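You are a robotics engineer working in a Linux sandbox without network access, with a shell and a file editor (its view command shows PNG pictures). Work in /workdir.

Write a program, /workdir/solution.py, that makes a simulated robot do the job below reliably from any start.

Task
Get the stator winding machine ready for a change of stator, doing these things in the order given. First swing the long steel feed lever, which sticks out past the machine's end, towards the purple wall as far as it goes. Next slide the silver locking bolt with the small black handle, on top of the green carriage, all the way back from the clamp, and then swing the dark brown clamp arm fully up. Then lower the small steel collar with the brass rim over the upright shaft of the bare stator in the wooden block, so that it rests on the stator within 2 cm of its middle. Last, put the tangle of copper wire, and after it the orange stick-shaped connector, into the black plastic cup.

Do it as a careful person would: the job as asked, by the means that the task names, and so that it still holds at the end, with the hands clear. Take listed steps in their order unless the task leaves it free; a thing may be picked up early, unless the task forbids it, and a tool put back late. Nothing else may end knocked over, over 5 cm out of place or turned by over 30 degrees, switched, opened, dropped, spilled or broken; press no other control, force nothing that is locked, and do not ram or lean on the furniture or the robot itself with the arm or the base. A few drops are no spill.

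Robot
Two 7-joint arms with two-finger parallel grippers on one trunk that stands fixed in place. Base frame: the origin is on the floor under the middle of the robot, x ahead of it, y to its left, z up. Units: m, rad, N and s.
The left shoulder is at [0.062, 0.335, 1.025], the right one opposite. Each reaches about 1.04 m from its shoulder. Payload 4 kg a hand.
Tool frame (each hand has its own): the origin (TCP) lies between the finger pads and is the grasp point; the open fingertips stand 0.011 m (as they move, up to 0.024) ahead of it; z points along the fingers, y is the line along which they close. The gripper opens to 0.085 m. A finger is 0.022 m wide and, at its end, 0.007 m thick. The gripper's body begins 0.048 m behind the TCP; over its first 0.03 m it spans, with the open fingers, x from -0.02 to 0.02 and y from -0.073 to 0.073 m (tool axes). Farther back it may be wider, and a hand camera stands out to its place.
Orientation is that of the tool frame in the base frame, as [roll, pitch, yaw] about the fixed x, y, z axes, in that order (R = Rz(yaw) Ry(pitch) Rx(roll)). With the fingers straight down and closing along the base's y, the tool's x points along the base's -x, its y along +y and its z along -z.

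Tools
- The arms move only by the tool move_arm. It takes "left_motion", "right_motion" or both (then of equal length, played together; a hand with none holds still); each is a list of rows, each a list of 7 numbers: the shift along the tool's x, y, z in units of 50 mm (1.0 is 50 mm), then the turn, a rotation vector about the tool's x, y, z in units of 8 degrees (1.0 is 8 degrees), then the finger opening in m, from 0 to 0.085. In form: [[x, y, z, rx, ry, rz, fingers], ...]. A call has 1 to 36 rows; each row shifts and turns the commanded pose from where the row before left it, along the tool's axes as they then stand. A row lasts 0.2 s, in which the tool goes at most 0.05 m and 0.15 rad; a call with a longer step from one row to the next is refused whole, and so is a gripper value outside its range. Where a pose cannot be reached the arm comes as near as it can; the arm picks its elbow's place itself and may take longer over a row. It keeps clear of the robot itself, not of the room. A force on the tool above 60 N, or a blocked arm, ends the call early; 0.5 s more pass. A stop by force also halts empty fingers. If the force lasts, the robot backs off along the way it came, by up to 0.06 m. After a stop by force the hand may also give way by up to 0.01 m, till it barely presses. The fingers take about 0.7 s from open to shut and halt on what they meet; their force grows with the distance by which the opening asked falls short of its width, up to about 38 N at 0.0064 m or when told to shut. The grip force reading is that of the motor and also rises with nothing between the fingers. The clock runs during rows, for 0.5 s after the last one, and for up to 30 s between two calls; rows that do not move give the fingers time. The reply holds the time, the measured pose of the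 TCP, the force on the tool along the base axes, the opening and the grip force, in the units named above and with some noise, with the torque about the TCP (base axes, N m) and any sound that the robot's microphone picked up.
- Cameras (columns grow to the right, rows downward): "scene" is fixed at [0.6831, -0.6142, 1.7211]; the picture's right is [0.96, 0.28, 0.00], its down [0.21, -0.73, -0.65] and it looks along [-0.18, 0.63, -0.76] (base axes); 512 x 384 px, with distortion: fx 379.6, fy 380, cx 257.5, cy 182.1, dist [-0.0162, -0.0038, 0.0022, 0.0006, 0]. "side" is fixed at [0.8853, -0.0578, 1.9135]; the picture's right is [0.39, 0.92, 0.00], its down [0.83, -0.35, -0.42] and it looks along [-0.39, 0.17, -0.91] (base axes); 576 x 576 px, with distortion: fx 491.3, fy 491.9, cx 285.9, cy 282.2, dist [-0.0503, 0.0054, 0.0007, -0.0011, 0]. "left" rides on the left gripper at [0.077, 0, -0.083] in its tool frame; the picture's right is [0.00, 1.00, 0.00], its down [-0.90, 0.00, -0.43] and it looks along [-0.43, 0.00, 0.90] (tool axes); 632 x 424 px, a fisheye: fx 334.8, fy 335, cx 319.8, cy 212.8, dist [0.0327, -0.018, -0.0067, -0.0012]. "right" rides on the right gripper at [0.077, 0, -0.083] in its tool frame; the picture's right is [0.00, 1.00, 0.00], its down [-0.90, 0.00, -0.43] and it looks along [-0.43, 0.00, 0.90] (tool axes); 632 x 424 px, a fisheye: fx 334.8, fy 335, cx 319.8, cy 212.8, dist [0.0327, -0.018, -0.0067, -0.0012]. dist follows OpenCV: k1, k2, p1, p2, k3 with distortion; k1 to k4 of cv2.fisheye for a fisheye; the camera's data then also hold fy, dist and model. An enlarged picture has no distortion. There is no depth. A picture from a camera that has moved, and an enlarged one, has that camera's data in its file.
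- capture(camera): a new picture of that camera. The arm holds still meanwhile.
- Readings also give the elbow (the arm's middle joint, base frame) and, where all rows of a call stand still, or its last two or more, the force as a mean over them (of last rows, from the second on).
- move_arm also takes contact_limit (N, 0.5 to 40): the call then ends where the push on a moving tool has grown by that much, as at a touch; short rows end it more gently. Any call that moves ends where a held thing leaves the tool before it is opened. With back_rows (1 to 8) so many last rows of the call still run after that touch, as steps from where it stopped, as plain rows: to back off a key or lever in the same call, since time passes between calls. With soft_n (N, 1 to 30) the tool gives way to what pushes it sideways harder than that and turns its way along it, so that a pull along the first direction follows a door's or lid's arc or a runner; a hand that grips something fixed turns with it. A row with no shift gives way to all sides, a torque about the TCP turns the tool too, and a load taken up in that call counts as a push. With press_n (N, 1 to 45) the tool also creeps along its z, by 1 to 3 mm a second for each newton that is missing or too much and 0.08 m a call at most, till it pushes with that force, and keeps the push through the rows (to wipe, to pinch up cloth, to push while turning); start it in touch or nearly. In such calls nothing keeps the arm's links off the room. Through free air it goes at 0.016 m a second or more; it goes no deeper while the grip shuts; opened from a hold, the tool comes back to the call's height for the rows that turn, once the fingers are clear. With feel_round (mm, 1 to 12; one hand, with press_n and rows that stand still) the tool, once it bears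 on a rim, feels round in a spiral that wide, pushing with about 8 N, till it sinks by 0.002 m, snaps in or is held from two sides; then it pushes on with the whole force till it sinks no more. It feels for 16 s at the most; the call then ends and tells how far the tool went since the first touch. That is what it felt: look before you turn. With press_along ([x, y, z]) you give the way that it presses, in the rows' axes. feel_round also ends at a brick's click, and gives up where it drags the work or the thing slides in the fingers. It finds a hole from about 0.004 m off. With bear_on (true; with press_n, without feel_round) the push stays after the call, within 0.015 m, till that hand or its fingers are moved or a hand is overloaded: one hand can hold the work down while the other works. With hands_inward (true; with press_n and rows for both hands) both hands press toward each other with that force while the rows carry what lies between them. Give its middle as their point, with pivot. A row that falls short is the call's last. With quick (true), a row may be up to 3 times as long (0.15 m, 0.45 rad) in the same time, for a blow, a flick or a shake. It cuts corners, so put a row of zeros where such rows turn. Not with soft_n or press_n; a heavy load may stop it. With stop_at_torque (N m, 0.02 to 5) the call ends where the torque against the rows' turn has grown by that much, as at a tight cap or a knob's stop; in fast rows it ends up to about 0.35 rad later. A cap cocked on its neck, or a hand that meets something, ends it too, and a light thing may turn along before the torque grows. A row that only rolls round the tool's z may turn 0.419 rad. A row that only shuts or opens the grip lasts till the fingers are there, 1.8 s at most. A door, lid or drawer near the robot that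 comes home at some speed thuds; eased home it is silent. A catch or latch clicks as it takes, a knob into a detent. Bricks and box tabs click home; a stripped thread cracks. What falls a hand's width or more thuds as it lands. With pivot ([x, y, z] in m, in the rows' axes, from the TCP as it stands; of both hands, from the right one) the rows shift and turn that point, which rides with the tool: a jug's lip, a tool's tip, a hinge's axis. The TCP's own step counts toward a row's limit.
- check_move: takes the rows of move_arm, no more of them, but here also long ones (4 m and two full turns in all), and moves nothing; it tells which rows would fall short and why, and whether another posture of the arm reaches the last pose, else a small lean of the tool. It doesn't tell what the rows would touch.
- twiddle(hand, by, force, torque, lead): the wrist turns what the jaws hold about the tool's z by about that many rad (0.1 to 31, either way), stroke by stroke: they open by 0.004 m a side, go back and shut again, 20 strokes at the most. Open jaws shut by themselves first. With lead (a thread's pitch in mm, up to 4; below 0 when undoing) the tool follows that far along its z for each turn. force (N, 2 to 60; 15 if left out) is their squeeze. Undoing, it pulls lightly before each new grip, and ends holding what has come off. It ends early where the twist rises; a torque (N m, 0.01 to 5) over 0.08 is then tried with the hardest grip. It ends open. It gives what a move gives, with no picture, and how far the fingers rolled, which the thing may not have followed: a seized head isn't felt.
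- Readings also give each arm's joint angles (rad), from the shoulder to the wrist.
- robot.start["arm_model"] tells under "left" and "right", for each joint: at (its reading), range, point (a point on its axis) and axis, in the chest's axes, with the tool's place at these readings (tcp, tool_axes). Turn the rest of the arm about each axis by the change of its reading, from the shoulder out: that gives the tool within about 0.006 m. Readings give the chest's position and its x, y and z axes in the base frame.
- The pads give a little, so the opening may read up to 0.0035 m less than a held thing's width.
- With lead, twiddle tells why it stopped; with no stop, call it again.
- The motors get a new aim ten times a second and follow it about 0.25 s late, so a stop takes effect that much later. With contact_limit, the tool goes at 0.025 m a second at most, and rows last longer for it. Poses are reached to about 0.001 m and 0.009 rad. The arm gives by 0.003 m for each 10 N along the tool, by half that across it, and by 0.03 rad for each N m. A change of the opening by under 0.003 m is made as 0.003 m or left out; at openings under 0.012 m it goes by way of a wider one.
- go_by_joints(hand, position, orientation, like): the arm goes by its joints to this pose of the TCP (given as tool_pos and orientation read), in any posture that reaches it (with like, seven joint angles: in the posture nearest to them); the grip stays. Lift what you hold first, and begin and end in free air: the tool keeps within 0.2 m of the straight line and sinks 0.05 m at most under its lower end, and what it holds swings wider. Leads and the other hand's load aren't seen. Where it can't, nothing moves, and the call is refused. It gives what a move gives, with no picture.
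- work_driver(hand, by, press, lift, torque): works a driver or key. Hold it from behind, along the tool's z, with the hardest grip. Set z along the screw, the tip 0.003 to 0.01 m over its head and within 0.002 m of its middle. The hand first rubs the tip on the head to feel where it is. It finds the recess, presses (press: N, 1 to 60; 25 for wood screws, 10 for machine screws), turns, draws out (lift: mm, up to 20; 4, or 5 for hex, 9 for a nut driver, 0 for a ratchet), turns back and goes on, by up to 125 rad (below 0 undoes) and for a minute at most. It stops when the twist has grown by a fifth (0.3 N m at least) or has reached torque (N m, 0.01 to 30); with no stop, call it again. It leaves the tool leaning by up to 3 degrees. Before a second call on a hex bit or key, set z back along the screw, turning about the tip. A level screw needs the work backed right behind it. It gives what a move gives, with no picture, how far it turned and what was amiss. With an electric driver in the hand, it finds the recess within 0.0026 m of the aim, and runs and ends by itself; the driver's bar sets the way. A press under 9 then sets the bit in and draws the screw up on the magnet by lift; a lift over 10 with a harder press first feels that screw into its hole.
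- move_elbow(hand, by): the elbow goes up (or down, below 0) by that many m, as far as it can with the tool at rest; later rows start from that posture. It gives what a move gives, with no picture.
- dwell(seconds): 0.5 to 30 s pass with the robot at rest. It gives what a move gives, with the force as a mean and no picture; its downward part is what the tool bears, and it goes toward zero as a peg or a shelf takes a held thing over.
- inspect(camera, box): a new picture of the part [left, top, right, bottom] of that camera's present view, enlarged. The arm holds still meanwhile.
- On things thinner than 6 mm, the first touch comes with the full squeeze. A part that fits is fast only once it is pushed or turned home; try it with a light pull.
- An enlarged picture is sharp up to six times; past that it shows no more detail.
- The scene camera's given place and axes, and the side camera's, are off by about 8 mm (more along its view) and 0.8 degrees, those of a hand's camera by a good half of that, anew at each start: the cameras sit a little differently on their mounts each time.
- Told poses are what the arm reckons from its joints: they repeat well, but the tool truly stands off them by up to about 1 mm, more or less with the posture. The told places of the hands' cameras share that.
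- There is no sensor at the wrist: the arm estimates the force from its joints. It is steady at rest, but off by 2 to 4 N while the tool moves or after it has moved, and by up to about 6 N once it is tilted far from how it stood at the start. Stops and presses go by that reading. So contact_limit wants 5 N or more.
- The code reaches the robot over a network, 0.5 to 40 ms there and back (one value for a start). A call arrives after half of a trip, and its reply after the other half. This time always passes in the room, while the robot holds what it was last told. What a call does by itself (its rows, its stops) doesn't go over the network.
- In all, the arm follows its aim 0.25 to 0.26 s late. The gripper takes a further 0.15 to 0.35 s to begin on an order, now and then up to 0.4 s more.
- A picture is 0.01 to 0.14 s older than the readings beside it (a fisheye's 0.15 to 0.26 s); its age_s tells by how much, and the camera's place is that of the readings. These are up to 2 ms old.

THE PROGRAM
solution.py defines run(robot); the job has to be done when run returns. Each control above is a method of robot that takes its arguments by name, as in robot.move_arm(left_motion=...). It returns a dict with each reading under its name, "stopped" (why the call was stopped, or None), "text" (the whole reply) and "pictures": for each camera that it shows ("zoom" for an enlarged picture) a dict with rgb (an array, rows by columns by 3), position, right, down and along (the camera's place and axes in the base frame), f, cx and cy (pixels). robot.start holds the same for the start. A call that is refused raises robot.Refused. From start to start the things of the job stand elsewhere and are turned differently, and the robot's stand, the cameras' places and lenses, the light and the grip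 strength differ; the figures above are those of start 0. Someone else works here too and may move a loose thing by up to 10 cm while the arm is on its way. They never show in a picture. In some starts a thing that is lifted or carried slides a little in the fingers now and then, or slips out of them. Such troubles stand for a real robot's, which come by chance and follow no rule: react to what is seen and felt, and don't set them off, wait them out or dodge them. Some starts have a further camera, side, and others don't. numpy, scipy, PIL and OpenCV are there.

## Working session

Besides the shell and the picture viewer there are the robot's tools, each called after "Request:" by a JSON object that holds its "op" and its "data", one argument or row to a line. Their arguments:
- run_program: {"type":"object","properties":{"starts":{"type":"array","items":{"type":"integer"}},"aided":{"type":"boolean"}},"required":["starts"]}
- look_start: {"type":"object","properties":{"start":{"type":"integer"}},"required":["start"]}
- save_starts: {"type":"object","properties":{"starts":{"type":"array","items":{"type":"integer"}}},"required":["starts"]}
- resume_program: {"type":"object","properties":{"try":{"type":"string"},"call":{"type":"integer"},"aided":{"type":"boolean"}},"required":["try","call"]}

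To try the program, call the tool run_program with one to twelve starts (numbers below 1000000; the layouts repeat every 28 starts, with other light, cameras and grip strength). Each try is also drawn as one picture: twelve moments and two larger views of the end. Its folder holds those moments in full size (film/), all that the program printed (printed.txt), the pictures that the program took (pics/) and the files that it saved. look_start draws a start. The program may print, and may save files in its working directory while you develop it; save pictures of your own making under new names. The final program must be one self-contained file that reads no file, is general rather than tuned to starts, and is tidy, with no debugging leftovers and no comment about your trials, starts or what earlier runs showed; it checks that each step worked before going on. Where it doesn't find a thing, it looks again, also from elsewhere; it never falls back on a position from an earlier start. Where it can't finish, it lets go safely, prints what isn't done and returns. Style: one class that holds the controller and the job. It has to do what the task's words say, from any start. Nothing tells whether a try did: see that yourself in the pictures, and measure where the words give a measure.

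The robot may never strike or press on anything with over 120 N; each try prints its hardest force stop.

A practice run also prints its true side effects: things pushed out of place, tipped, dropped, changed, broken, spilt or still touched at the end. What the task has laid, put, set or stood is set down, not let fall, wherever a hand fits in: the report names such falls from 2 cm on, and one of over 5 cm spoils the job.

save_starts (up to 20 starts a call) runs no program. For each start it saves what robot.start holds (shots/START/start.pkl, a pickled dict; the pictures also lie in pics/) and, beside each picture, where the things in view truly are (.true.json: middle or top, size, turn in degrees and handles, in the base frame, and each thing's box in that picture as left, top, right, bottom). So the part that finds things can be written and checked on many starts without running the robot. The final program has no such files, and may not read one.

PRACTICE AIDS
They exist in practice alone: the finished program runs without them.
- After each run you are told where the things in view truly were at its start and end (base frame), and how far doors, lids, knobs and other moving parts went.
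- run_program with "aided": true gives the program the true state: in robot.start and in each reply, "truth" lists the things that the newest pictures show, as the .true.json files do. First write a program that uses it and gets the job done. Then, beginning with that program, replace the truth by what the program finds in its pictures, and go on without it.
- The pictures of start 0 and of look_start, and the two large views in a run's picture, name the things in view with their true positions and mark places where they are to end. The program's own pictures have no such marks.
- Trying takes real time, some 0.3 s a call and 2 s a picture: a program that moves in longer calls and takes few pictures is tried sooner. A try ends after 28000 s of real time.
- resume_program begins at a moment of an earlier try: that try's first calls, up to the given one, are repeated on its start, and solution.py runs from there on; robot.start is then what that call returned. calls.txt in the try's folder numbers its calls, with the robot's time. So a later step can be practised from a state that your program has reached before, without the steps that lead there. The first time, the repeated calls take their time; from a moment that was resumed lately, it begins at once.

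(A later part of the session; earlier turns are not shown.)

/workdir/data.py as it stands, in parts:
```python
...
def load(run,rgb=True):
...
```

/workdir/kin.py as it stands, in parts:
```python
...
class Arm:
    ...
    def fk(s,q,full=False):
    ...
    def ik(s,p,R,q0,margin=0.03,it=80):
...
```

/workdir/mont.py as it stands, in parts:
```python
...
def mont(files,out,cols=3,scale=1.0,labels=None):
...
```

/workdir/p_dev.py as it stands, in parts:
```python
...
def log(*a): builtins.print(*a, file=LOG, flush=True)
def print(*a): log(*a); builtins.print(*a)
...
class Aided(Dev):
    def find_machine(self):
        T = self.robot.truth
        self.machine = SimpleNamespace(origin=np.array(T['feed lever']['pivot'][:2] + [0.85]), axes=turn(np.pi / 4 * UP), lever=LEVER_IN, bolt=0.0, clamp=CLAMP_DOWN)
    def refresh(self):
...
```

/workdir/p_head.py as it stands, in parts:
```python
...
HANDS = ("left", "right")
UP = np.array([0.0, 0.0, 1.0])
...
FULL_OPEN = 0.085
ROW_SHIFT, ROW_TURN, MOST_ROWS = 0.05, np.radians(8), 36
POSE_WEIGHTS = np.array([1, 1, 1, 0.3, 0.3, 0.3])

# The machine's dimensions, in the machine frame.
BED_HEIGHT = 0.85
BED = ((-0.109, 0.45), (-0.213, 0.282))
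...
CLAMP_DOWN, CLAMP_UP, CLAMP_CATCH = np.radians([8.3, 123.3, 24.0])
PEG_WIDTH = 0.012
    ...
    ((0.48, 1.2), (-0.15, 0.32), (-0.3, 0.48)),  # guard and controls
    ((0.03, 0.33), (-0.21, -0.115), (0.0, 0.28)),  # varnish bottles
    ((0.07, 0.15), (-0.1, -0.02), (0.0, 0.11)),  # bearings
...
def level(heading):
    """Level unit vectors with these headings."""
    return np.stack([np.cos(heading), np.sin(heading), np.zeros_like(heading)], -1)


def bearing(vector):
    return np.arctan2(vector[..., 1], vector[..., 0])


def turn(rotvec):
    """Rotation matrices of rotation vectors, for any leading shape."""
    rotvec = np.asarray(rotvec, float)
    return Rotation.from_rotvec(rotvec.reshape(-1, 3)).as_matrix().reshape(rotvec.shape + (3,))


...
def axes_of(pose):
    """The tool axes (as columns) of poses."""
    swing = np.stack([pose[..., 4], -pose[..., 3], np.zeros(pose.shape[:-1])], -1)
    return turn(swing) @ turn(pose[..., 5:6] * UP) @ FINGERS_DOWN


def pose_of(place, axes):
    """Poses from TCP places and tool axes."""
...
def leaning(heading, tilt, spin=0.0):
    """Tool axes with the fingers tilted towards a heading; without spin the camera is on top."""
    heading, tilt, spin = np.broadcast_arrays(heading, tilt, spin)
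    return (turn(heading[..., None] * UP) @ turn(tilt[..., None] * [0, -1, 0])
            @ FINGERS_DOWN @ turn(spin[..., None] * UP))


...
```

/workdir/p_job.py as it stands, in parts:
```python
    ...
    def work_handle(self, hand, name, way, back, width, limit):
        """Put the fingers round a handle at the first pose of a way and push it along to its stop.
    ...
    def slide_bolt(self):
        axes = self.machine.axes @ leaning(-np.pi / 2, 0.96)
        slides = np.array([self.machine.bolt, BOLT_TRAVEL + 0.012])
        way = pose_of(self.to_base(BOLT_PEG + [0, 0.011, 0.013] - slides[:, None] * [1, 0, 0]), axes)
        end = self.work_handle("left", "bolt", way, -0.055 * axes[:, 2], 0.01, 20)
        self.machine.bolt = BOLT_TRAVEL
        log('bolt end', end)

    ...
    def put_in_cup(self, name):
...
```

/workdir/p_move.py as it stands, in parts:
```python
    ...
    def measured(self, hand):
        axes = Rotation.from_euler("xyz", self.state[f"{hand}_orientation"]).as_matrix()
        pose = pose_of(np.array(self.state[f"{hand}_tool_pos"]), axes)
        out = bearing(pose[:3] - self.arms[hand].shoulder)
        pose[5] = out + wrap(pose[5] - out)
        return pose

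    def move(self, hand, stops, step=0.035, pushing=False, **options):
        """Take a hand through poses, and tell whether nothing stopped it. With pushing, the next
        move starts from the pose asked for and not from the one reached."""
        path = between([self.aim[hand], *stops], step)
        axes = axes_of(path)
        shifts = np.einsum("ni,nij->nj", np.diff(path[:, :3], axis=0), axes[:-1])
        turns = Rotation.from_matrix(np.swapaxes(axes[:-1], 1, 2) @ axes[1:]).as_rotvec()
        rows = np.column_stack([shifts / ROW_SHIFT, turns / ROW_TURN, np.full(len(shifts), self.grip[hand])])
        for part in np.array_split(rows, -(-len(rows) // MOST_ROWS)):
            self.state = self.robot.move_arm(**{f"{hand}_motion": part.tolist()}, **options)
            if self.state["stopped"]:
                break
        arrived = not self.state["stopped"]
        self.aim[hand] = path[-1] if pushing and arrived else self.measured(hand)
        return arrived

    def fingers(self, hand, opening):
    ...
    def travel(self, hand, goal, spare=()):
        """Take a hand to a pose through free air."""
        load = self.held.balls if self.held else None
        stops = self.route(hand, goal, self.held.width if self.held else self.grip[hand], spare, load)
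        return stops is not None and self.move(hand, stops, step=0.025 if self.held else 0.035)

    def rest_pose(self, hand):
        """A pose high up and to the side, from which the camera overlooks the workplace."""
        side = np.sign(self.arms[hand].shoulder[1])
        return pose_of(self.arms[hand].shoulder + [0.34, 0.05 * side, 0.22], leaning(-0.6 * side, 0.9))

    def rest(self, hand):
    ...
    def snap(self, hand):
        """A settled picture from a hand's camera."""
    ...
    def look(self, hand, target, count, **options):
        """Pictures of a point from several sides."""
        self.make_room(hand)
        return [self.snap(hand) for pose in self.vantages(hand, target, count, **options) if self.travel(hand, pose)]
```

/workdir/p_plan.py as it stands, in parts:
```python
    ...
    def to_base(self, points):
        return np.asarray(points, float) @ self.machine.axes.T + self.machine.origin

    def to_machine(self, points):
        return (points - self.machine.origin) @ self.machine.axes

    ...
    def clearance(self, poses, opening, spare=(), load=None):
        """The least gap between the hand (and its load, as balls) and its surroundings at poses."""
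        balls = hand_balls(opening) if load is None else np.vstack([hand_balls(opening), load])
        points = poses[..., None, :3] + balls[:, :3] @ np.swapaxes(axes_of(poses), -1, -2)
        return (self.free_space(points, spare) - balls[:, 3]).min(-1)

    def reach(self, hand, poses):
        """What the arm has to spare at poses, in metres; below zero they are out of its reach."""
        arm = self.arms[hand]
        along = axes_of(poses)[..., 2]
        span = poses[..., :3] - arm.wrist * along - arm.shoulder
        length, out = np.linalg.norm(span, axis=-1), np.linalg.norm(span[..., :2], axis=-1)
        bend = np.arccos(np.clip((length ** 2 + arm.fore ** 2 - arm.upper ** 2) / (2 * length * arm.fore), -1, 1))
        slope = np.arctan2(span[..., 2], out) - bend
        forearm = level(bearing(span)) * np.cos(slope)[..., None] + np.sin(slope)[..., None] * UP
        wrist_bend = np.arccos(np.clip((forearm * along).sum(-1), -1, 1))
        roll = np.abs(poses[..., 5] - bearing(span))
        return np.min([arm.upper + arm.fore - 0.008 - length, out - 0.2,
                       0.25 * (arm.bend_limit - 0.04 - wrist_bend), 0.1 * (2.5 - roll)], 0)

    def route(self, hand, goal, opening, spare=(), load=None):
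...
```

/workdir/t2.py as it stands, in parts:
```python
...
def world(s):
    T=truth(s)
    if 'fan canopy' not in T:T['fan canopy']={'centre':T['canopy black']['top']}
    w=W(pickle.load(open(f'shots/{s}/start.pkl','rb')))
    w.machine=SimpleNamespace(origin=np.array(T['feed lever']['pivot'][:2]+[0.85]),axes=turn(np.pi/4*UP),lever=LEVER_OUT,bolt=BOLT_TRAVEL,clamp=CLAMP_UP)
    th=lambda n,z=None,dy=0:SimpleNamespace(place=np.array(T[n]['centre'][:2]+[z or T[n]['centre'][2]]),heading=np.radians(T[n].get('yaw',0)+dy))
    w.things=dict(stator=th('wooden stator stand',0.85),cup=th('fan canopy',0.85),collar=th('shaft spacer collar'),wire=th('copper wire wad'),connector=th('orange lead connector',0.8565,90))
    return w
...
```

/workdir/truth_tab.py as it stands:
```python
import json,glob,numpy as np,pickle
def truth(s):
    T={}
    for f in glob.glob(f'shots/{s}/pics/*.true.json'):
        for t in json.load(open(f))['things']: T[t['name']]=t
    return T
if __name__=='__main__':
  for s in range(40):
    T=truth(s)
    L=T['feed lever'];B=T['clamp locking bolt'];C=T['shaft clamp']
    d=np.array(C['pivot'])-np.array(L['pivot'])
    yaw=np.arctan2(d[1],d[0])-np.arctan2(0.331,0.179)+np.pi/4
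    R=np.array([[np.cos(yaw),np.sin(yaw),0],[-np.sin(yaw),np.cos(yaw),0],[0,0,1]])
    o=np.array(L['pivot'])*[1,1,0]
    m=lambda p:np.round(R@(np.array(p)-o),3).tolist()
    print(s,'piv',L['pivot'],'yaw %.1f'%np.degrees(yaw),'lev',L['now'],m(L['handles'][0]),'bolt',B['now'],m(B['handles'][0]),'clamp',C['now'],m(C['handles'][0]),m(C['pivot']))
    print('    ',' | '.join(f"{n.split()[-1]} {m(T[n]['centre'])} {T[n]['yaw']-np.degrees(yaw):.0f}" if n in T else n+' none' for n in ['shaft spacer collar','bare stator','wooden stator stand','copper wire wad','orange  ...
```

```bash
cd /workdir && cat p_job.py p_dev.py build.py xp.sh data.py env.py
```

```text
    # ----- The job -----

    def survey(self):
        for hand in HANDS:
            self.move(hand, [self.rest_pose(hand)])
            self.snap(hand)
        self.find_machine()
        self.look("left", self.to_base([0.14, 0.15, 0.05]), 5)
        self.look("right", self.to_base([-0.02, 0.05, 0.05]), 5)
        self.refresh()

    def work_handle(self, hand, name, way, back, width, limit):
        """Put the fingers round a handle at the first pose of a way and push it along to its stop.
        Tells where the hand (machine frame) stood at the end if the handle was still with it."""
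        self.make_room(hand)
        if not self.travel(hand, shifted(way[0], back), (name,)):
            return None
        self.fingers(hand, width + 0.024)
        self.snap(hand)
        end = None
        if self.move(hand, way[:1], contact_limit=12) and abs(self.fingers(hand, 0) - width) < 0.004:
            self.fingers(hand, width + 0.005)
            self.move(hand, way[1:], pushing=True, contact_limit=limit)
            end = self.to_machine(self.measured(hand)[:3])
            if abs(self.fingers(hand, 0) - width) > 0.004:
                end = None
        self.fingers(hand, width + 0.028)
        self.aim[hand] = self.measured(hand)
        self.move(hand, [shifted(self.aim[hand], back)])
        self.snap(hand)
        return end

    def swing_lever(self):
        angles = np.linspace(self.machine.lever, LEVER_OUT + 0.05, 16)
        way = pose_of(self.to_base(LEVER_GRIP * level(angles) + (LEVER_HEIGHT + 0.008) * UP),
                      self.machine.axes @ leaning(angles - np.pi, 0.0))
        end = self.work_handle("right", "lever", way, 0.07 * UP, LEVER_WIDTH, 20)
        self.machine.lever = LEVER_OUT
        log('lever end', end is not None and np.degrees(bearing(end) % (2 * np.pi)))
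        self.look("right", self.to_base([-0.08, 0.05, 0.02]), 1)

    def slide_bolt(self):
        axes = self.machine.axes @ leaning(-np.pi / 2, 0.96)
        slides = np.array([self.machine.bolt, BOLT_TRAVEL + 0.012])
        way = pose_of(self.to_base(BOLT_PEG + [0, 0.011, 0.013] - slides[:, None] * [1, 0, 0]), axes)
        end = self.work_handle("left", "bolt", way, -0.055 * axes[:, 2], 0.01, 20)
        self.machine.bolt = BOLT_TRAVEL
        log('bolt end', end)

    def raise_clamp(self):
        angles = np.linspace(self.machine.clamp, CLAMP_UP + 0.18, 24)
        rolls = np.maximum(angles - CLAMP_CATCH, CLAMP_DOWN) - np.pi / 2
        axes = self.machine.axes @ turn(rolls[:, None] * [0, -1, 0]) @ leaning(-np.pi / 2, np.pi / 2)
        bulge = 1 + np.interp(angles - CLAMP_DOWN, (0, CLAMP_CATCH, 2 * CLAMP_CATCH), (0, 0.06, 0))
        way = pose_of(self.to_base(CLAMP_HINGE + bulge[:, None] * (clamp_peg(angles) - CLAMP_HINGE)), axes)
        end = self.work_handle("left", "clamp", way, 0.06 * self.machine.axes[:, 1], PEG_WIDTH, 38)
        self.machine.clamp = CLAMP_UP
        log('clamp end', end is not None and np.degrees(np.arctan2(end[2] - CLAMP_HINGE[2], end[0] - CLAMP_HINGE[0])))

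    def take(self, name):
        for _ in range(5):
            plans = [plan for plan in (self.plan_grasp(hand, name) for hand in HANDS) if plan]
            if not plans:
                raise RuntimeError(f"no hand can get at the {name}")
            plan = max(plans, key=lambda plan: plan.merit)
            hand, before = plan.hand, self.things[name].place
            log('plan', name, hand, plan.way[0], plan.gap, plan.opening)
            self.make_room(hand)
            self.fingers(hand, plan.opening)
            if not self.travel(hand, plan.way[-1], (name,)):
                continue
            self.snap(hand)
            self.refresh()
            change = self.things[name].place - before
            if np.linalg.norm(change) > 0.004:
                log('MOVED', name, change)
                continue
            way = shifted(plan.way, change)
            self.move(hand, way[-2:-4:-1])
            self.snap(hand)
            self.refresh()
            self.move(hand, way[-4::-1], contact_limit=10)
            width = self.fingers(hand, 0)
            thing, pose = self.things[name], self.measured(hand)
            axes = axes_of(pose)
            self.move(hand, way[1:], step=0.015)
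            if self.state[f"{hand}_opening"] > 0.004:
                centre = (thing.place - pose[:3]) @ axes
                self.held = SimpleNamespace(hand=hand, name=name, width=width, axes=axes, centre=centre,
                                            way=level(thing.heading), balls=np.array([[*centre, 0.02]]))
                del self.things[name]
                self.snap(hand)
                return
        raise RuntimeError(f"the {name} can't be taken")

    def fit_collar(self):
        self.take("collar")
        held, hand = self.held, self.held.hand
        shaft = self.things["stator"].place
        axes = turn(np.radians(np.arange(0, 360, 10))[:, None] * UP) @ held.axes
        seat = pose_of(shaft + (HUB_TOP + COLLAR_HEIGHT / 2) * UP - axes @ held.centre, axes)
        lifts = np.array([0, 0.03, 0.06, SHAFT_TOP - HUB_TOP + 0.02])
        plan = self.choose(hand, shifted(seat[:, None], lifts[:, None] * UP), np.zeros(len(seat)), 0.04, ())
        log('seat', plan.way[0], plan.gap)
        back = -0.04 * level(plan.way[0][5])
        self.travel(hand, shifted(plan.way[-1], back))
        self.snap(hand)
        self.refresh()
        way = shifted(plan.way, self.things["stator"].place - shaft)
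        self.move(hand, way[-1:])
        self.move(hand, [shifted(way[-1], -0.015 * UP)])
        self.move(hand, [shifted(way[0], -0.003 * UP)], contact_limit=8)
        log('left above seat', self.aim[hand][:3] - way[0][:3])
        if self.aim[hand][2] - way[0][2] > 0.06:
            self.state = self.robot.move_arm(**{f"{hand}_motion": [[0] * 7] * 3}, press_n=8, feel_round=4,
                                             press_along=(-UP @ axes_of(self.aim[hand])).tolist())
            log(self.state["text"][:600])
            self.aim[hand] = self.measured(hand)
            log('felt', self.aim[hand][:3] - way[0][:3])
            self.move(hand, [shifted(self.aim[hand], (way[0][2] - self.aim[hand][2] - 0.003) * UP)], contact_limit=8)
            log('left above seat', self.aim[hand][:3] - way[0][:3])
        self.snap(hand)
        self.fingers(hand, 0.045)
        self.held = None
        self.move(hand, [shifted(self.aim[hand], 0.09 * UP)])
        self.snap(hand)

    def put_in_cup(self, name):
        self.take(name)
        held, hand = self.held, self.held.hand
        for _ in range(3):
            cup = self.things["cup"].place
            plan = self.plan_drop(hand, name, held.axes, held.centre, held.way, held.width)
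            log('drop', plan.way[0], plan.gap)
            self.travel(hand, plan.way[-1])
            self.snap(hand)
            self.refresh()
            if np.linalg.norm(self.things["cup"].place - cup) < 0.003:
                break
            log('MOVED cup')
        self.move(hand, plan.way[-2::-1], contact_limit=8)
        self.snap(hand)
        self.fingers(hand, plan.opening)
        self.held = None
        self.move(hand, plan.way[1:])
        self.snap(hand)

    def run(self):
        self.survey()
        self.swing_lever()
        self.refresh()
        self.slide_bolt()
        self.raise_clamp()
        self.look("left", self.to_base([0.24, 0.12, 0.15]), 2)
        self.fit_collar()
        self.put_in_cup("wire")
        self.put_in_cup("connector")
        for hand in HANDS:
            self.rest(hand)


import pickle, traceback, time
import builtins
LOG = open('log.txt', 'w')
def log(*a): builtins.print(*a, file=LOG, flush=True)
def print(*a): log(*a); builtins.print(*a)
np.set_printoptions(suppress=True, precision=4, linewidth=200)


class Spy:
    def __init__(s, robot):
        s._r = robot; s.start = robot.start; s.Refused = robot.Refused; s.truth = {}; s.last = None; s.n = 0
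        s.note(robot.start.get('truth'))
    def note(s, t):
        if isinstance(t, dict): t = t.get('things')
        s.last = t
        for x in t or []: s.truth[x['name']] = x
    def __getattr__(s, name):
        def call(**kw):
            r = getattr(s._r, name)(**kw); s.n += 1
            if name == 'capture': s.note(r.get('truth'))
            if name in ('move_arm', 'go_by_joints'):
                h = kw.get('hand') or ('left' if 'left_motion' in kw else 'right')
                odd = [k for k in r if ' ' in k and 'joint' not in k and 'chest' not in k and 'mean force' not in k and 'stop' not in k]
                log(f"  [{s.n}] t{r['time_s']:.0f} {h[0]} n{len(kw.get(h + '_motion', []))} {r[h + '_tool_pos']} F{r[h + '_ft_force']} o{r[h + '_opening']} g{r[h + '_gripper_force']} q{np.round(r[h + '_joint angles'], 1).tolist()}",
                      str(r['stopped'] or '')[:75], r.get('heard') or '', odd or '')
            return r
        return call


class Dev(StatorChange):
    def snap(self, hand):
        v = super().snap(hand)
        import sys
        f = sys._getframe(1); tags = []
        while f and len(tags) < 4:
            tags.append(f.f_code.co_name + (':' + f.f_locals['name'] if isinstance(f.f_locals.get('name'), str) else '')); f = f.f_back
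        v.tag = tags; v.truth = self.robot.last; v.call = self.robot.n; v.held = self.held.name if self.held else None
        log(f"  [{self.robot.n}] snap {len(self.views) - 1} {hand} {tags[:3]}")
        return v
    def dump(self):
        pickle.dump(dict(views=[{k: x for k, x in vars(v).items() if k not in ('rgb', 'features', 'maps')} for v in self.views],
                         start={k: x for k, x in self.robot.start.items() if k != 'pictures'}), open('meta.pkl', 'wb'))


class Aided(Dev):
    def find_machine(self):
        T = self.robot.truth
        self.machine = SimpleNamespace(origin=np.array(T['feed lever']['pivot'][:2] + [0.85]), axes=turn(np.pi / 4 * UP), lever=LEVER_IN, bolt=0.0, clamp=CLAMP_DOWN)
    def refresh(self):
        T = self.robot.truth
        for name, key, dy in (('stator', 'wooden stator stand', 0), ('cup', 'fan canopy', 0), ('collar', 'shaft spacer collar', 0), ('wire', 'copper wire wad', 0), ('connector', 'orange lead connector', 90)):
            if self.held and self.held.name == name: continue
            if key in T:
                p = np.array(T[key]['centre'])
                if name in ('stator', 'cup'): p[2] = 0.85
                self.things[name] = SimpleNamespace(place=p, heading=np.radians(T[key]['yaw'] + dy))
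            elif name == 'cup' and 'canopy black' in T:
                self.things[name] = SimpleNamespace(place=np.array(T['canopy black']['top'][:2] + [0.85]), heading=0.0)


def run(robot):
    job = (Aided if MODE == 'aided' else Dev)(Spy(robot))
    t = time.process_time()
    try:
        job.run()
    except Exception:
        print(traceback.format_exc())
    log('cpu', time.process_time() - t)
    job.dump()
import sys,os
mode=sys.argv[1]
parts=['p_head','p_see','p_init','p_plan','p_move']+(['p_find'] if os.path.exists('p_find.py') else [])+['p_job']
src=''.join(open(p+'.py').read() for p in parts)
if mode=='final':src+='\n\ndef run(robot):\n    StatorChange(robot).run()\n'
else:src+=f'\n\nMODE = {mode!r}\n'+open('p_dev.py').read()
compile(src,'solution.py','exec')
open(sys.argv[2] if len(sys.argv)>2 else 'solution.py','w').write(src)
#!/bin/bash
# build dev program with an experiment's run()
python3 build.py aided && cat $1 >> solution.py
import pickle,glob,cv2,numpy as np,sys
from types import SimpleNamespace
np.set_printoptions(suppress=True,precision=4,linewidth=200)
def load(run,rgb=True):
    d=glob.glob(f'runs/{run}*')[0];m=pickle.load(open(d+'/meta.pkl','rb'))
    F=sorted((f for f in glob.glob(d+'/pics/*.png') if '/000_' not in f),key=lambda f:int(f.split('/')[-1].split('_')[0]))
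    V=[]
    for v,f in zip(m['views'],F):
        v=SimpleNamespace(**v,file=f,features=None,maps=None)
        if rgb:v.rgb=cv2.imread(f)[...,::-1].copy()
        v.T={t['name']:t for t in v.truth or []};V.append(v)
    return V,m['start']
def story(run):
    V,_=load(run,False);last={}
    for k,v in enumerate(V):
        for n,t in v.T.items():
            p=np.array(t.get('centre',t.get('top')))
            if n in last and np.linalg.norm(p-last[n][0])>0.0015 and n in('fan canopy','shaft spacer collar','copper wire wad','orange lead connector','bare stator','spanner','wooden stator stand') and not(v.held or V[k-1].held):print(k,v.call,v.tag[:2],n,'(seen %d)'%last[n][1],np.round((p-last[n][0])*1000),p,t.get('yaw'),t.get('tilt'))
            last[n]=p,k
if __name__=='__main__':story(sys.argv[1])
import os,subprocess
exec(open('p_head.py').read()+open('p_see.py').read())
from data import *
from mont import mont
def crop(v,X,size=0.07,n=120):
    d=unit(X-v.place);a=unit(np.cross(v.axes[:,1],d));b=np.cross(d,a);g=np.linspace(-size/2,size/2,n)
    px=project(v,X+g[None,:,None]*a+g[:,None,None]*b).astype(np.float32)
    return cv2.remap(v.rgb[...,::-1].copy(),px[...,0],px[...,1],cv2.INTER_CUBIC)
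RUNS=['009']+['010_start%d'%s for s in(1,3,4,5,6,7)]
def origin(V):return np.array([v.T['feed lever']['pivot'] for v in V if 'feed lever' in v.T][0][:2]+[0.85])
AX=turn(np.pi/4*UP)
def cload(r):
    V,S=load(r);f=glob.glob(f'runs/{r}*')[0]+'/mount.pkl'
    if os.path.exists(f):M=pickle.load(open(f,'rb'))
    else:
        M={h:fit_mount([v for v in V if v.hand==h and v.tag[0] in('look','survey','swing_lever','work_handle:lever')])[0] for h in HANDS};pickle.dump(M,open(f,'wb'))
    for v in V:seat_view(v,M[v.hand])
    return V,S
def orth(views,w,ru,rv,res,gr=0.02,stat=np.median):
    a=np.arange(ru[0],ru[1],res);b=np.arange(rv[1],rv[0],-res);A,B=np.meshgrid(a,b);L=np.stack([A,B,A*0+w],-1);S=[]
    for v,o in views:
        px=project(v,L@AX.T+o).astype(np.float32);S.append(cv2.remap(v.rgb[...,::-1].copy(),px[...,0],px[...,1],cv2.INTER_LINEAR))
    im=(255*(stat(S,0)/255)**0.8).astype(np.uint8)
    for g in np.arange(np.ceil(ru[0]/gr),ru[1]/gr):
        for h in np.arange(np.ceil(rv[0]/gr),rv[1]/gr):
            x=int(round((g*gr-ru[0])/res));y=int(round((rv[1]-h*gr)/res));m=g%5==0 and h%5==0
            cv2.circle(im,(x,y),2 if m else 1,(0,0,255) if m else (0,255,255),-1)
            if m:cv2.putText(im,'%d,%d'%(round(g*gr*1000),round(h*gr*1000)),(x+3,y-3),0,0.35,(255,255,255),1)
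    return im
```

View /workdir/start0/pics/000_side.png

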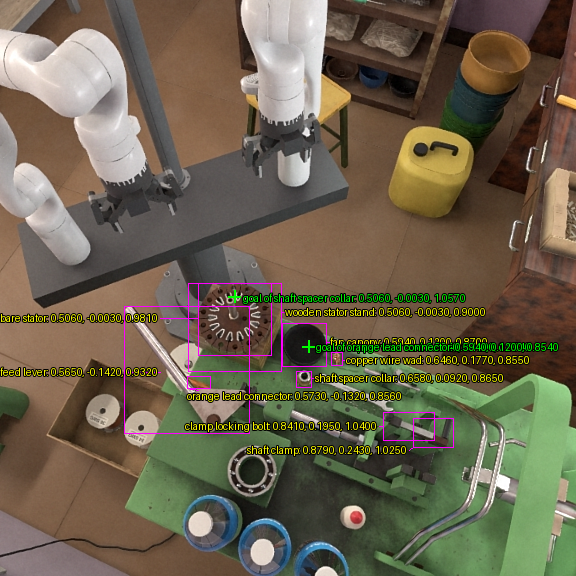

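```bash
cd /workdir && cat mont.py && ls runs runs/010_start1 runs/010_start1/pics shots/1 shots/1/* && cat runs/010_start4/log.txt | grep snap
```

```text
import sys,cv2,numpy as np
def mont(files,out,cols=3,scale=1.0,labels=None):
    ims=[cv2.imread(f) if isinstance(f,str) else f for f in files]
    ims=[cv2.resize(i,None,fx=scale,fy=scale,interpolation=cv2.INTER_AREA if scale<1 else cv2.INTER_CUBIC) for i in ims]
    h=max(i.shape[0] for i in ims);w=max(i.shape[1] for i in ims)
    rows=(len(ims)+cols-1)//cols
    M=np.zeros((rows*h,cols*w,3),np.uint8)
    for k,i in enumerate(ims):
        y,x=k//cols*h,k%cols*w
        M[y:y+i.shape[0],x:x+i.shape[1]]=i
        l=labels[k] if labels else (files[k][-32:] if isinstance(files[k],str) else str(k))
        cv2.putText(M,str(l),(x+3,y+14),0,0.45,(0,255,255),1)
    cv2.imwrite(out,M)
if __name__=='__main__':
    mont(sys.argv[4:],sys.argv[1],int(sys.argv[2]),float(sys.argv[3]))
shots/1/start.pkl

runs:
003_start0
004_start0
005_start0
006_start0
007_start0
008_start2
009_start2
010_start1
010_start3
010_start4
010_start5
010_start6
010_start7
011_start6

runs/010_start1:
calls.txt
film
film.png
meta.pkl
mount.pkl
pics
printed.txt
solution.py

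runs/010_start1/pics:
000_left.json
000_left.png
000_right.json
000_right.png
000_scene.json
000_scene.png
000_side.json
000_side.png
004_left.json
004_left.png
008_right.json
008_right.png
012_left.json
012_left.png
015_left.json
015_left.png
019_left.json
019_left.png
022_left.json
022_left.png
026_left.json
026_left.png
032_right.json
032_right.png
035_right.json
035_right.png
039_right.json
039_right.png
042_right.json
042_right.png
046_right.json
046_right.png
051_right.json
051_right.png
063_right.json
063_right.png
067_right.json
067_right.png
073_left.json
073_left.png
085_left.json
085_left.png
089_left.json
089_left.png
100_left.json
100_left.png
104_left.json
104_left.png
107_left.json
107_left.png
112_left.json
112_left.png
115_left.json
115_left.png
121_left.json
121_left.png
125_left.json
125_left.png
130_left.json
130_left.png
135_left.json
135_left.png
139_left.json
139_left.png
143_left.json
143_left.png
148_left.json
148_left.png
152_left.json
152_left.png
155_left.json
155_left.png
159_left.json
159_left.png
165_right.json
165_right.png
168_right.json
168_right.png
174_right.json
174_right.png
177_right.json
177_right.png
180_right.json
180_right.png
185_right.json
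185_right.png

shots/1:
pics
start.pkl

shots/1/pics:
000_left.json
000_left.png
000_left.true.json
000_right.json
000_right.png
000_right.true.json
000_scene.json
000_scene.png
000_scene.true.json
000_side.json
000_side.png
000_side.true.jsoncat: runs/010_start4/log.txt: No such file or directory
```

```bash
cd /workdir && python3 - <<'E'
from mont import mont
F=[f'shots/{s}/pics/000_{h}.png' for s in (1,2,5,8,11,14) for h in ('left','right')]
mont(F,'v/a.png',4,0.62)
E
```

```text
(no output)
```

View /workdir/v/a.png

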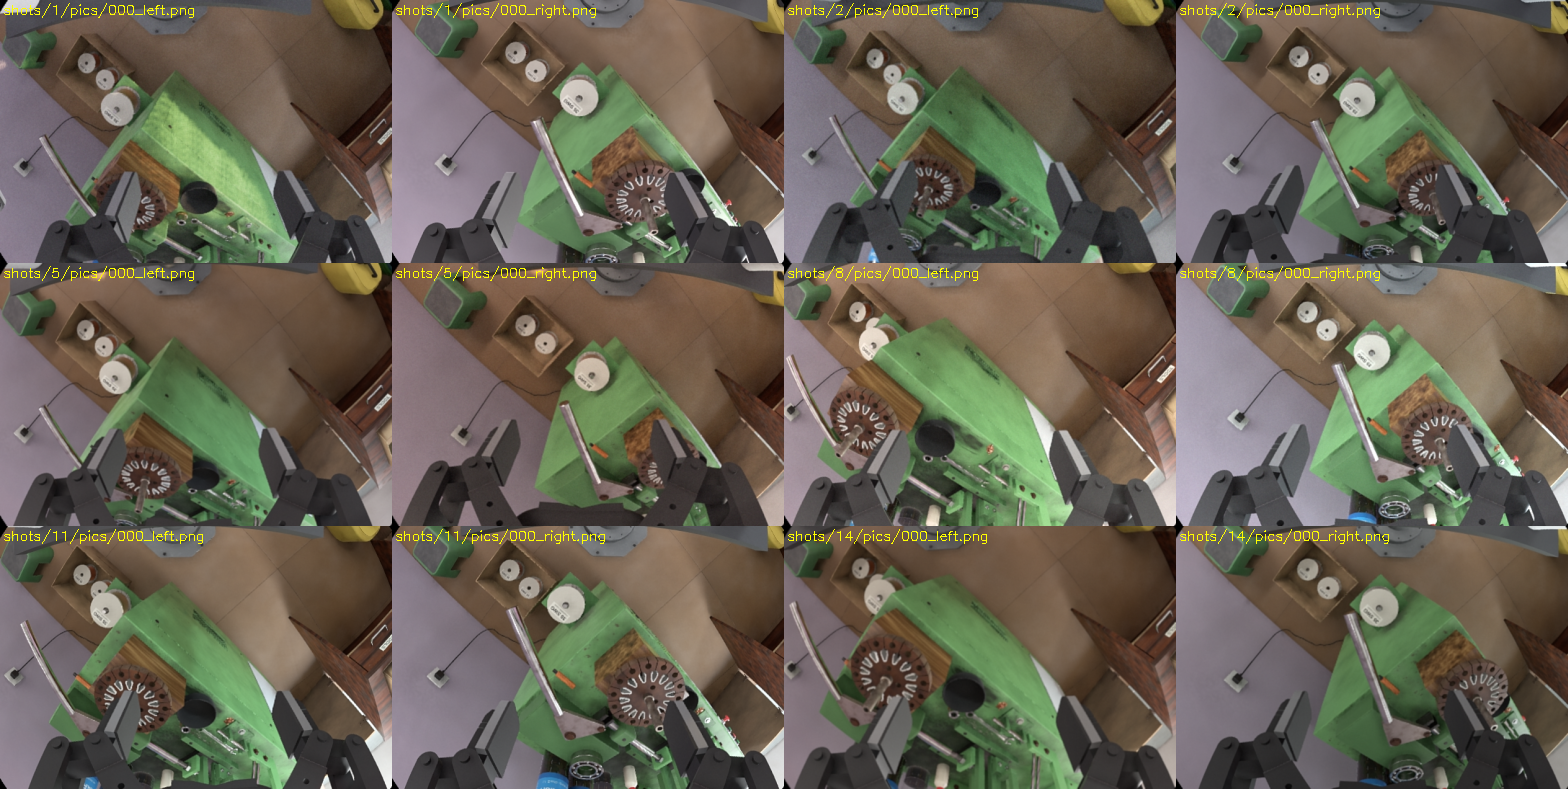

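```bash
cd /workdir && cat e5.py && cat runs/011_start6/log.txt | cut -c1-230 | tail -45
```

```text
def run(robot):
    j=Aided(Spy(robot));j.state=robot.dwell(seconds=0.5)
    j.machine=SimpleNamespace(origin=np.array([0.682,-0.117,0.85]),axes=turn(np.pi/4*UP),lever=LEVER_OUT,bolt=BOLT_TRAVEL,clamp=CLAMP_DOWN)
    h='left';j.grip[h]=0.017
    def P(du,dw,roll=0.):
        return pose_of(j.to_base(clamp_peg(CLAMP_DOWN)+[du,0,dw]),j.machine.axes@turn(np.array([0,-1,0])*(CLAMP_DOWN+roll-np.pi/2))@leaning(-np.pi/2,np.pi/2))
    for trial in range(2):
        for d in np.arange(0.005,0.046,0.005):
            g=P(-0.15*d,d);j.move(h,[g],pushing=True)
            m=j.measured(h);F=np.array(j.state['left_ft_force'])@j.machine.axes
            print('%.3f'%d,(j.to_machine(m[:3])-clamp_peg(CLAMP_DOWN))*1000,np.round(F,1),np.round(Rotation.from_matrix(j.machine.axes.T@axes_of(m)@axes_of(g).T@j.machine.axes).as_rotvec(),3),j.state['left_joint angles'],j.state['stopped'])
            if m[2]-1.025>0.012 or j.state['stopped']:return
        j.move(h,[P(0,0)])
        j.state=robot.move_elbow(hand=h,by=-0.25);print(j.state['left_elbow'],j.state['left_joint angles']);j.aim[h]=j.measured(h)
  [1] t135 l n1 [0.8176, 0.2256, 1.0279] F[-0.3, -4.0, -2.6] o0.018 g1.5 q[-0.2, 1.0, 0.1, 1.5, -2.1, 1.3, 1.1]   
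0.005 [-0.8535  0.3711  2.8987] [-3.  -2.6 -2.6] [0.003 0.004 0.   ] [-0.155, 0.958, 0.096, 1.471, -2.066, 1.257, 1.054] None
  [2] t136 l n1 [0.8176, 0.2256, 1.0292] F[-1.0, -2.4, -11.0] o0.0187 g5.3 q[-0.2, 1.0, 0.1, 1.5, -2.1, 1.2, 1.0]   
0.010 [-0.8535  0.3711  4.1987] [ -2.4  -1.  -11. ] [0.01  0.007 0.002] [-0.154, 0.951, 0.098, 1.473, -2.061, 1.248, 1.044] None
  [3] t136 l n1 [0.8177, 0.2253, 1.0301] F[1.5, -3.1, -14.7] o0.0194 g7.0 q[-0.2, 0.9, 0.1, 1.5, -2.1, 1.2, 1.0]   
0.015 [-0.995   0.0883  5.0987] [ -1.1  -3.3 -14.7] [0.014 0.011 0.002] [-0.154, 0.948, 0.098, 1.473, -2.059, 1.246, 1.037] None
  [4] t137 l n1 [0.8178, 0.2253, 1.0301] F[1.8, -2.3, -14.6] o0.0194 g7.4 q[-0.2, 0.9, 0.1, 1.5, -2.1, 1.2, 1.0]   
0.020 [-0.9242  0.0176  5.0987] [ -0.4  -2.9 -14.6] [0.016 0.016 0.003] [-0.154, 0.946, 0.098, 1.473, -2.058, 1.243, 1.031] None
  [5] t138 l n1 [0.8178, 0.2253, 1.0302] F[4.8, -2.5, -15.1] o0.0194 g7.4 q[-0.2, 0.9, 0.1, 1.5, -2.1, 1.2, 1.0]   
0.025 [-0.9242  0.0176  5.1987] [  1.6  -5.2 -15.1] [0.017 0.021 0.002] [-0.154, 0.946, 0.098, 1.475, -2.056, 1.241, 1.025] None
  [6] t138 l n1 [0.8179, 0.2253, 1.0302] F[4.4, -1.5, -15.5] o0.0194 g7.3 q[-0.2, 0.9, 0.1, 1.5, -2.1, 1.2, 1.0]   
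0.030 [-0.8535 -0.0532  5.1987] [  2.1  -4.2 -15.5] [0.019 0.025 0.002] [-0.154, 0.944, 0.098, 1.475, -2.054, 1.237, 1.019] None
  [7] t140 l n1 [0.8178, 0.2256, 1.0291] F[1.5, -3.5, -9.3] o0.0187 g3.9 q[-0.2, 0.9, 0.1, 1.5, -2.1, 1.2, 1.0] stopped in row 1 (left hand): the arm was blocked (hand on something outsid  
0.035 [-0.7121  0.2297  4.0987] [-1.4 -3.5 -9.3] [0.023 0.03  0.005] [-0.155, 0.944, 0.093, 1.475, -2.053, 1.232, 1.016] stopped in row 1 (left hand): the arm was blocked (hand on something outside); the commanded pose is now the 
```

```bash
cd /workdir && cat kin.py t2.py
```

```text
import numpy as np,pickle
from scipy.spatial.transform import Rotation as Rot
class Arm:
    def __init__(s,start,h):
        m=start['arm_model'][h]
        s.at=np.array(m['at']);s.lim=np.array(m['range']);s.pt=np.array(m['point'])+np.array(start['chest position']);s.ax=np.array(m['axis']);s.ax/=np.linalg.norm(s.ax,axis=1)[:,None]
        s.tcp=np.array(m['tcp'])+np.array(start['chest position']);s.R=np.array(m['tool_axes']).T
    def fk(s,q,full=False):
        R=np.eye(3);t=np.zeros(3);P=[];A=[]
        for i in range(7):
            P.append(R@s.pt[i]+t);A.append(R@s.ax[i])
            a=s.ax[i];K=np.array([[0,-a[2],a[1]],[a[2],0,-a[0]],[-a[1],a[0],0]]);d=q[i]-s.at[i]
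            Ri=np.eye(3)+np.sin(d)*K+(1-np.cos(d))*K@K
            t=t+R@(s.pt[i]-Ri@s.pt[i]);R=R@Ri
        p=R@s.tcp+t
        if full:return p,R@s.R,np.array(P),np.array(A)
        return p,R@s.R
    def ik(s,p,R,q0,margin=0.03,it=80):
        q=np.array(q0,float)
        for _ in range(it):
            pp,RR,P,A=s.fk(q,True)
            e=np.r_[p-pp,0.3*Rot.from_matrix(R@RR.T).as_rotvec()]
            if np.linalg.norm(e)<2e-4:break
            J=np.vstack([np.cross(A,pp-P).T,0.3*A.T])
            free=np.ones(7,bool)
            for k in range(3):
                Jf=J*free
                dq=Jf.T@np.linalg.solve(Jf@Jf.T+1e-4*np.eye(6),e)
                bad=((q>=s.lim[:,1]-margin-1e-6)&(dq>0))|((q<=s.lim[:,0]+margin+1e-6)&(dq<0))
                if not bad.any():break
                free&=~bad
            dq*=min(1,0.25/max(abs(dq).max(),1e-9))
            q=np.clip(q+dq,s.lim[:,0]+margin,s.lim[:,1]-margin)
        return q,np.linalg.norm(e)
import pickle,time,sys
src=open('p_head.py').read()+'''
class W:
    def __init__(self,start):
        self.arms={}
        for hand in HANDS:
            m=start['arm_model'][hand];j=np.array(m['point'])
            d=lambda a,b:np.linalg.norm(np.subtract(a,b))
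            self.arms[hand]=SimpleNamespace(shoulder=j[1]+start['chest position'],upper=d(j[3],j[1]),fore=d(j[5],j[3]),wrist=d(m['tcp'],j[5]),bend_limit=m['range'][5][1])
'''+open('p_plan.py').read()
exec(src)
from truth_tab import truth
np.set_printoptions(suppress=True,precision=3,linewidth=200)
def world(s):
    T=truth(s)
    if 'fan canopy' not in T:T['fan canopy']={'centre':T['canopy black']['top']}
    w=W(pickle.load(open(f'shots/{s}/start.pkl','rb')))
    w.machine=SimpleNamespace(origin=np.array(T['feed lever']['pivot'][:2]+[0.85]),axes=turn(np.pi/4*UP),lever=LEVER_OUT,bolt=BOLT_TRAVEL,clamp=CLAMP_UP)
    th=lambda n,z=None,dy=0:SimpleNamespace(place=np.array(T[n]['centre'][:2]+[z or T[n]['centre'][2]]),heading=np.radians(T[n].get('yaw',0)+dy))
    w.things=dict(stator=th('wooden stator stand',0.85),cup=th('fan canopy',0.85),collar=th('shaft spacer collar'),wire=th('copper wire wad'),connector=th('orange lead connector',0.8565,90))
    return w
if __name__=='__main__':
  for s in range(28):
    w=world(s);out=f'{s:2d}';t=time.time()
    for name in('collar','wire','connector'):
        for hand in HANDS:
            g=w.plan_grasp(hand,name)
            if not g:continue
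            p=g.way[0];A=axes_of(p);out+=f' | {name[:4]} {hand[0]} h{wrap(p[5]-np.pi/4)*57.3:.0f} t{np.linalg.norm(p[3:5])*57.3:.0f} z{p[2]*1e3-850:.0f} g{g.gap*1e3:.0f}'
            if name!='collar':
                D=w.plan_drop(hand,name,A,(w.things[name].place-p[:3])@A,level(w.things[name].heading),g.opening-0.011)
                out+=f' -> g{D.gap*1e3:.0f} t{np.linalg.norm(D.way[0][3:5])*57.3:.0f}' if D else ' -> none'
        if name=='collar':del w.things['collar']
    print(out,'%.1fs'%(time.time()-t),flush=True)
```

```bash
cd /workdir && cat > t11.py <<'E'
exec(open('t2.py').read().split("if __name__")[0])
from kin import Arm
for s in range(0,28,3):
    w=world(s);w.machine.clamp=CLAMP_DOWN;S=pickle.load(open(f'shots/{s}/start.pkl','rb'));A=Arm(S,'left')
    rest=pose_of(w.arms['left'].shoulder+0.45*level(np.array(0.3))+0.19*UP,leaning(0.3,0.2))
    q0,e=A.ik(rest[:3],axes_of(rest),[0,0.3,0,1.3,0,1.3,0])
    ax=w.machine.axes@turn(np.array([0,-1,0])*(CLAMP_DOWN-np.pi/2))@leaning(-np.pi/2,np.pi/2)
    st=pose_of(w.to_base([0.29,0.30,0.27]),ax)
    q1,e1=A.ik(st[:3],ax,[-0.85,1.5,-1.5,1.5,-0.5,0.15,0.6])
    def path(a,b):
        P=np.array([pose_of(*A.fk(q)) for q in np.linspace(a,b,30)]);return w.clearance(P,0.04).min(),P[:,2].min()
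    q2,e2=A.ik(st[:3],ax,[-0.2,1.0,0.1,1.5,-2.1,1.3,1.1])
    print(s,q0,q1,round(e1,4),np.round(path(q0,q1),3),np.round(path(q2,q1),3),w.to_machine(A.fk(q1,True)[2][3]))
print(vars(w.arms['left']))
E
python3 t11.py
```

```text
0 [-0.216  0.209  0.137  1.099 -0.038  1.635  0.041] [-1.176  1.334 -1.58   1.828 -0.585  0.146  0.502] 0.0001 [0.065 0.963] [0.031 0.95 ] [0.248 0.921 0.279]
3 [-0.215  0.212  0.136  1.096 -0.037  1.636  0.039] [-1.173  1.386 -1.67   1.985 -0.591 -0.04   0.527] 0.0 [0.042 0.946] [0.008 0.932] [0.303 0.923 0.259]
6 [-0.217  0.199  0.137  1.112 -0.037  1.632  0.043] [-1.174  1.335 -1.581  1.829 -0.585  0.144  0.503] 0.0001 [0.065 0.963] [0.029 0.95 ] [0.249 0.921 0.279]
9 [-0.198  0.209  0.131  1.1   -0.032  1.635  0.019] [-1.148  1.297 -1.492  1.656 -0.574  0.317  0.467] 0.0 [0.07  0.981] [0.046 0.97 ] [0.198 0.909 0.295]
12 [-0.216  0.209  0.137  1.099 -0.038  1.635  0.041] [-1.302  1.313 -1.568  1.875 -0.583  0.236  0.491] 0.0 [0.054 0.959] [0.036 0.959] [0.222 0.916 0.288]
15 [-0.216  0.21   0.137  1.099 -0.038  1.635  0.041] [-1.266  1.282 -1.487  1.706 -0.567  0.392  0.458] 0.0001 [0.066 0.975] [0.05  0.975] [0.177 0.901 0.301]
18 [-0.216  0.21   0.137  1.098 -0.038  1.635  0.041] [-1.143  1.442 -1.76   2.132 -0.583 -0.242  0.528] 0.0 [0.02 0.93] [0.006 0.915] [0.361 0.914 0.235]
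21 [-0.215  0.211  0.136  1.097 -0.038  1.636  0.04 ] [-1.174  1.385 -1.67   1.985 -0.591 -0.039  0.527] 0.0 [0.042 0.946] [0.008 0.932] [0.302 0.924 0.259]
24 [-0.218  0.205  0.137  1.105 -0.038  1.634  0.043] [-1.147  1.298 -1.493  1.657 -0.574  0.315  0.467] 0.0 [0.085 0.981] [0.059 0.97 ] [0.199 0.909 0.294]
27 [-0.216  0.209  0.137  1.099 -0.038  1.635  0.041] [-1.148  1.297 -1.492  1.657 -0.574  0.316  0.467] 0.0 [0.075 0.981] [0.048 0.97 ] [0.199 0.909 0.294]
{'shoulder': array([0.062, 0.335, 1.025]), 'upper': np.float64(0.42073038872893415), 'fore': np.float64(0.314451363488855), 'wrist': np.float64(0.30950064620287954), 'bend_limit': 2.04204}
```

```bash
cd /workdir && python3 - <<'E'
import re
def sub(f,a,b):
    s=open(f).read();assert s.count(a)==1,(f,a,s.count(a));open(f,'w').write(s.replace(a,b))
sub('p_head.py','POSE_WEIGHTS = np.array([1, 1, 1, 0.3, 0.3, 0.3])\n','''POSE_WEIGHTS = np.array([1, 1, 1, 0.3, 0.3, 0.3])
ELBOW_UP = [0.0, 0.25, 0.0, 1.1, 0.0, 1.6, 0.0]
ELBOW_OUT = [-1.1, 1.3, -1.55, 1.7, -0.55, 0.2, 0.5]
''')
sub('p_head.py','''    ((0.03, 0.33), (-0.21, -0.115)''','''    ((0.55, 1.2), (0.62, 1.2), (-0.85, 0.2)),  # cabinet
    ((0.03, 0.33), (-0.21, -0.115)''')
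sub('p_plan.py','''        roll = np.abs(poses[..., 5] - bearing(span))
        return np.min([arm.upper + arm.fore - 0.008 - length, out - 0.2,
''','''        roll = np.abs(poses[..., 5] - bearing(span))
        elbow_out = out - arm.fore * np.cos(slope)
        return np.min([arm.upper + arm.fore - 0.008 - length, elbow_out - 0.04,
''')
sub('p_move.py','''        arrived = not self.state["stopped"]
        self.aim[hand] = path[-1] if pushing and arrived else self.measured(hand)
        return arrived
''','''        reached = self.measured(hand)
        arrived = not self.state["stopped"] and (pushing or np.linalg.norm((reached - path[-1]) * POSE_WEIGHTS) < 0.008)
        self.aim[hand] = path[-1] if pushing and arrived else reached
        return arrived

    def change_posture(self, hand, goal, posture):
        """Take a hand to a pose by its joints, with the arm as near to a posture as may be."""
        try:
            self.state = self.robot.go_by_joints(
                hand=hand, position=goal[:3].tolist(), like=posture,
                orientation=Rotation.from_matrix(axes_of(goal)).as_euler("xyz").tolist())
        except self.robot.Refused as e:
            log('REFUSED', e)
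            return False
        self.aim[hand] = self.measured(hand)
        return not self.state["stopped"]
''')
sub('p_move.py','''        """A pose high up and to the side, from which the camera overlooks the workplace."""
        side = np.sign(self.arms[hand].shoulder[1])
        return pose_of(self.arms[hand].shoulder + [0.34, 0.05 * side, 0.22], leaning(-0.6 * side, 0.9))
''','''        """A pose high up and as far to the side as the room allows."""
        shoulder = self.arms[hand].shoulder
        outward = np.sign(shoulder[1]) * np.radians(np.arange(20, -21, -5))
        poses = pose_of(shoulder + 0.45 * level(outward) + 0.18 * UP, leaning(outward, 0.15))
        return poses[np.argmax(np.minimum(self.clearance(poses, FULL_OPEN), 0.07))]
''')
sub('p_job.py','''        for hand in HANDS:
            self.move(hand, [self.rest_pose(hand)])
            self.snap(hand)
        self.find_machine()
''','''        self.find_machine()
        for hand in HANDS:
            self.change_posture(hand, self.rest_pose(hand), ELBOW_UP) or self.rest(hand)
''')
sub('p_job.py','''        end = self.work_handle("left", "clamp", way, 0.06 * self.machine.axes[:, 1], PEG_WIDTH, 38)
        self.machine.clamp = CLAMP_UP
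''','''        aloof = self.to_base([0.22, 0.33, 0.33])
        self.travel("left", pose_of(aloof, self.machine.axes @ leaning(-np.pi / 2, 0.96)))
        self.change_posture("left", pose_of(aloof, axes[0]), ELBOW_OUT)
        end = self.work_handle("left", "clamp", way, 0.06 * self.machine.axes[:, 1], PEG_WIDTH, 38)
        self.machine.clamp = CLAMP_UP
        self.move("left", [pose_of(aloof, axes_of(self.aim["left"]))])
        self.change_posture("left", self.rest_pose("left"), ELBOW_UP)
''')
sub('p_job.py','''        self.refresh()
        self.slide_bolt()
''','''        self.refresh()
        self.look("left", self.to_base([0.24, 0.12, 0.18]), 2, distances=(0.22, 0.28))
        self.slide_bolt()
''')
sub('p_job.py','''        self.look("left", self.to_base([0.24, 0.12, 0.15]), 2)
''','''        self.look("left", self.to_base([0.24, 0.12, 0.18]), 2, distances=(0.22, 0.28))
        self.look("left", self.things["collar"].place, 3, distances=(0.2, 0.25, 0.3))
''')
sub('p_job.py','''            self.refresh()
            self.move(hand, way[-4::-1], contact_limit=10)
''','''            self.refresh()
            change = self.things[name].place - before
            if np.linalg.norm(change) > 0.004:
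                log('MOVED late', name, change)
                self.move(hand, way[-2:])
                self.look(hand, before, 4)
                continue
            self.move(hand, way[-4::-1], contact_limit=10)
''')
sub('p_job.py','''            self.move(hand, way[1:], step=0.015)
''','''            self.snap(hand)
            self.move(hand, way[1:], step=0.015)
''')
sub('p_job.py','''        self.put_in_cup("connector")
''','''        self.put_in_cup("connector")
        self.look("left", self.things["cup"].place, 3, distances=(0.2, 0.25, 0.3))
''')
E
timeout 500 python3 t2.py | cut -c1-200 | awk '{print}' | grep -c "coll.*wire.*conn"; python3 build.py aided
```

```text
28
```

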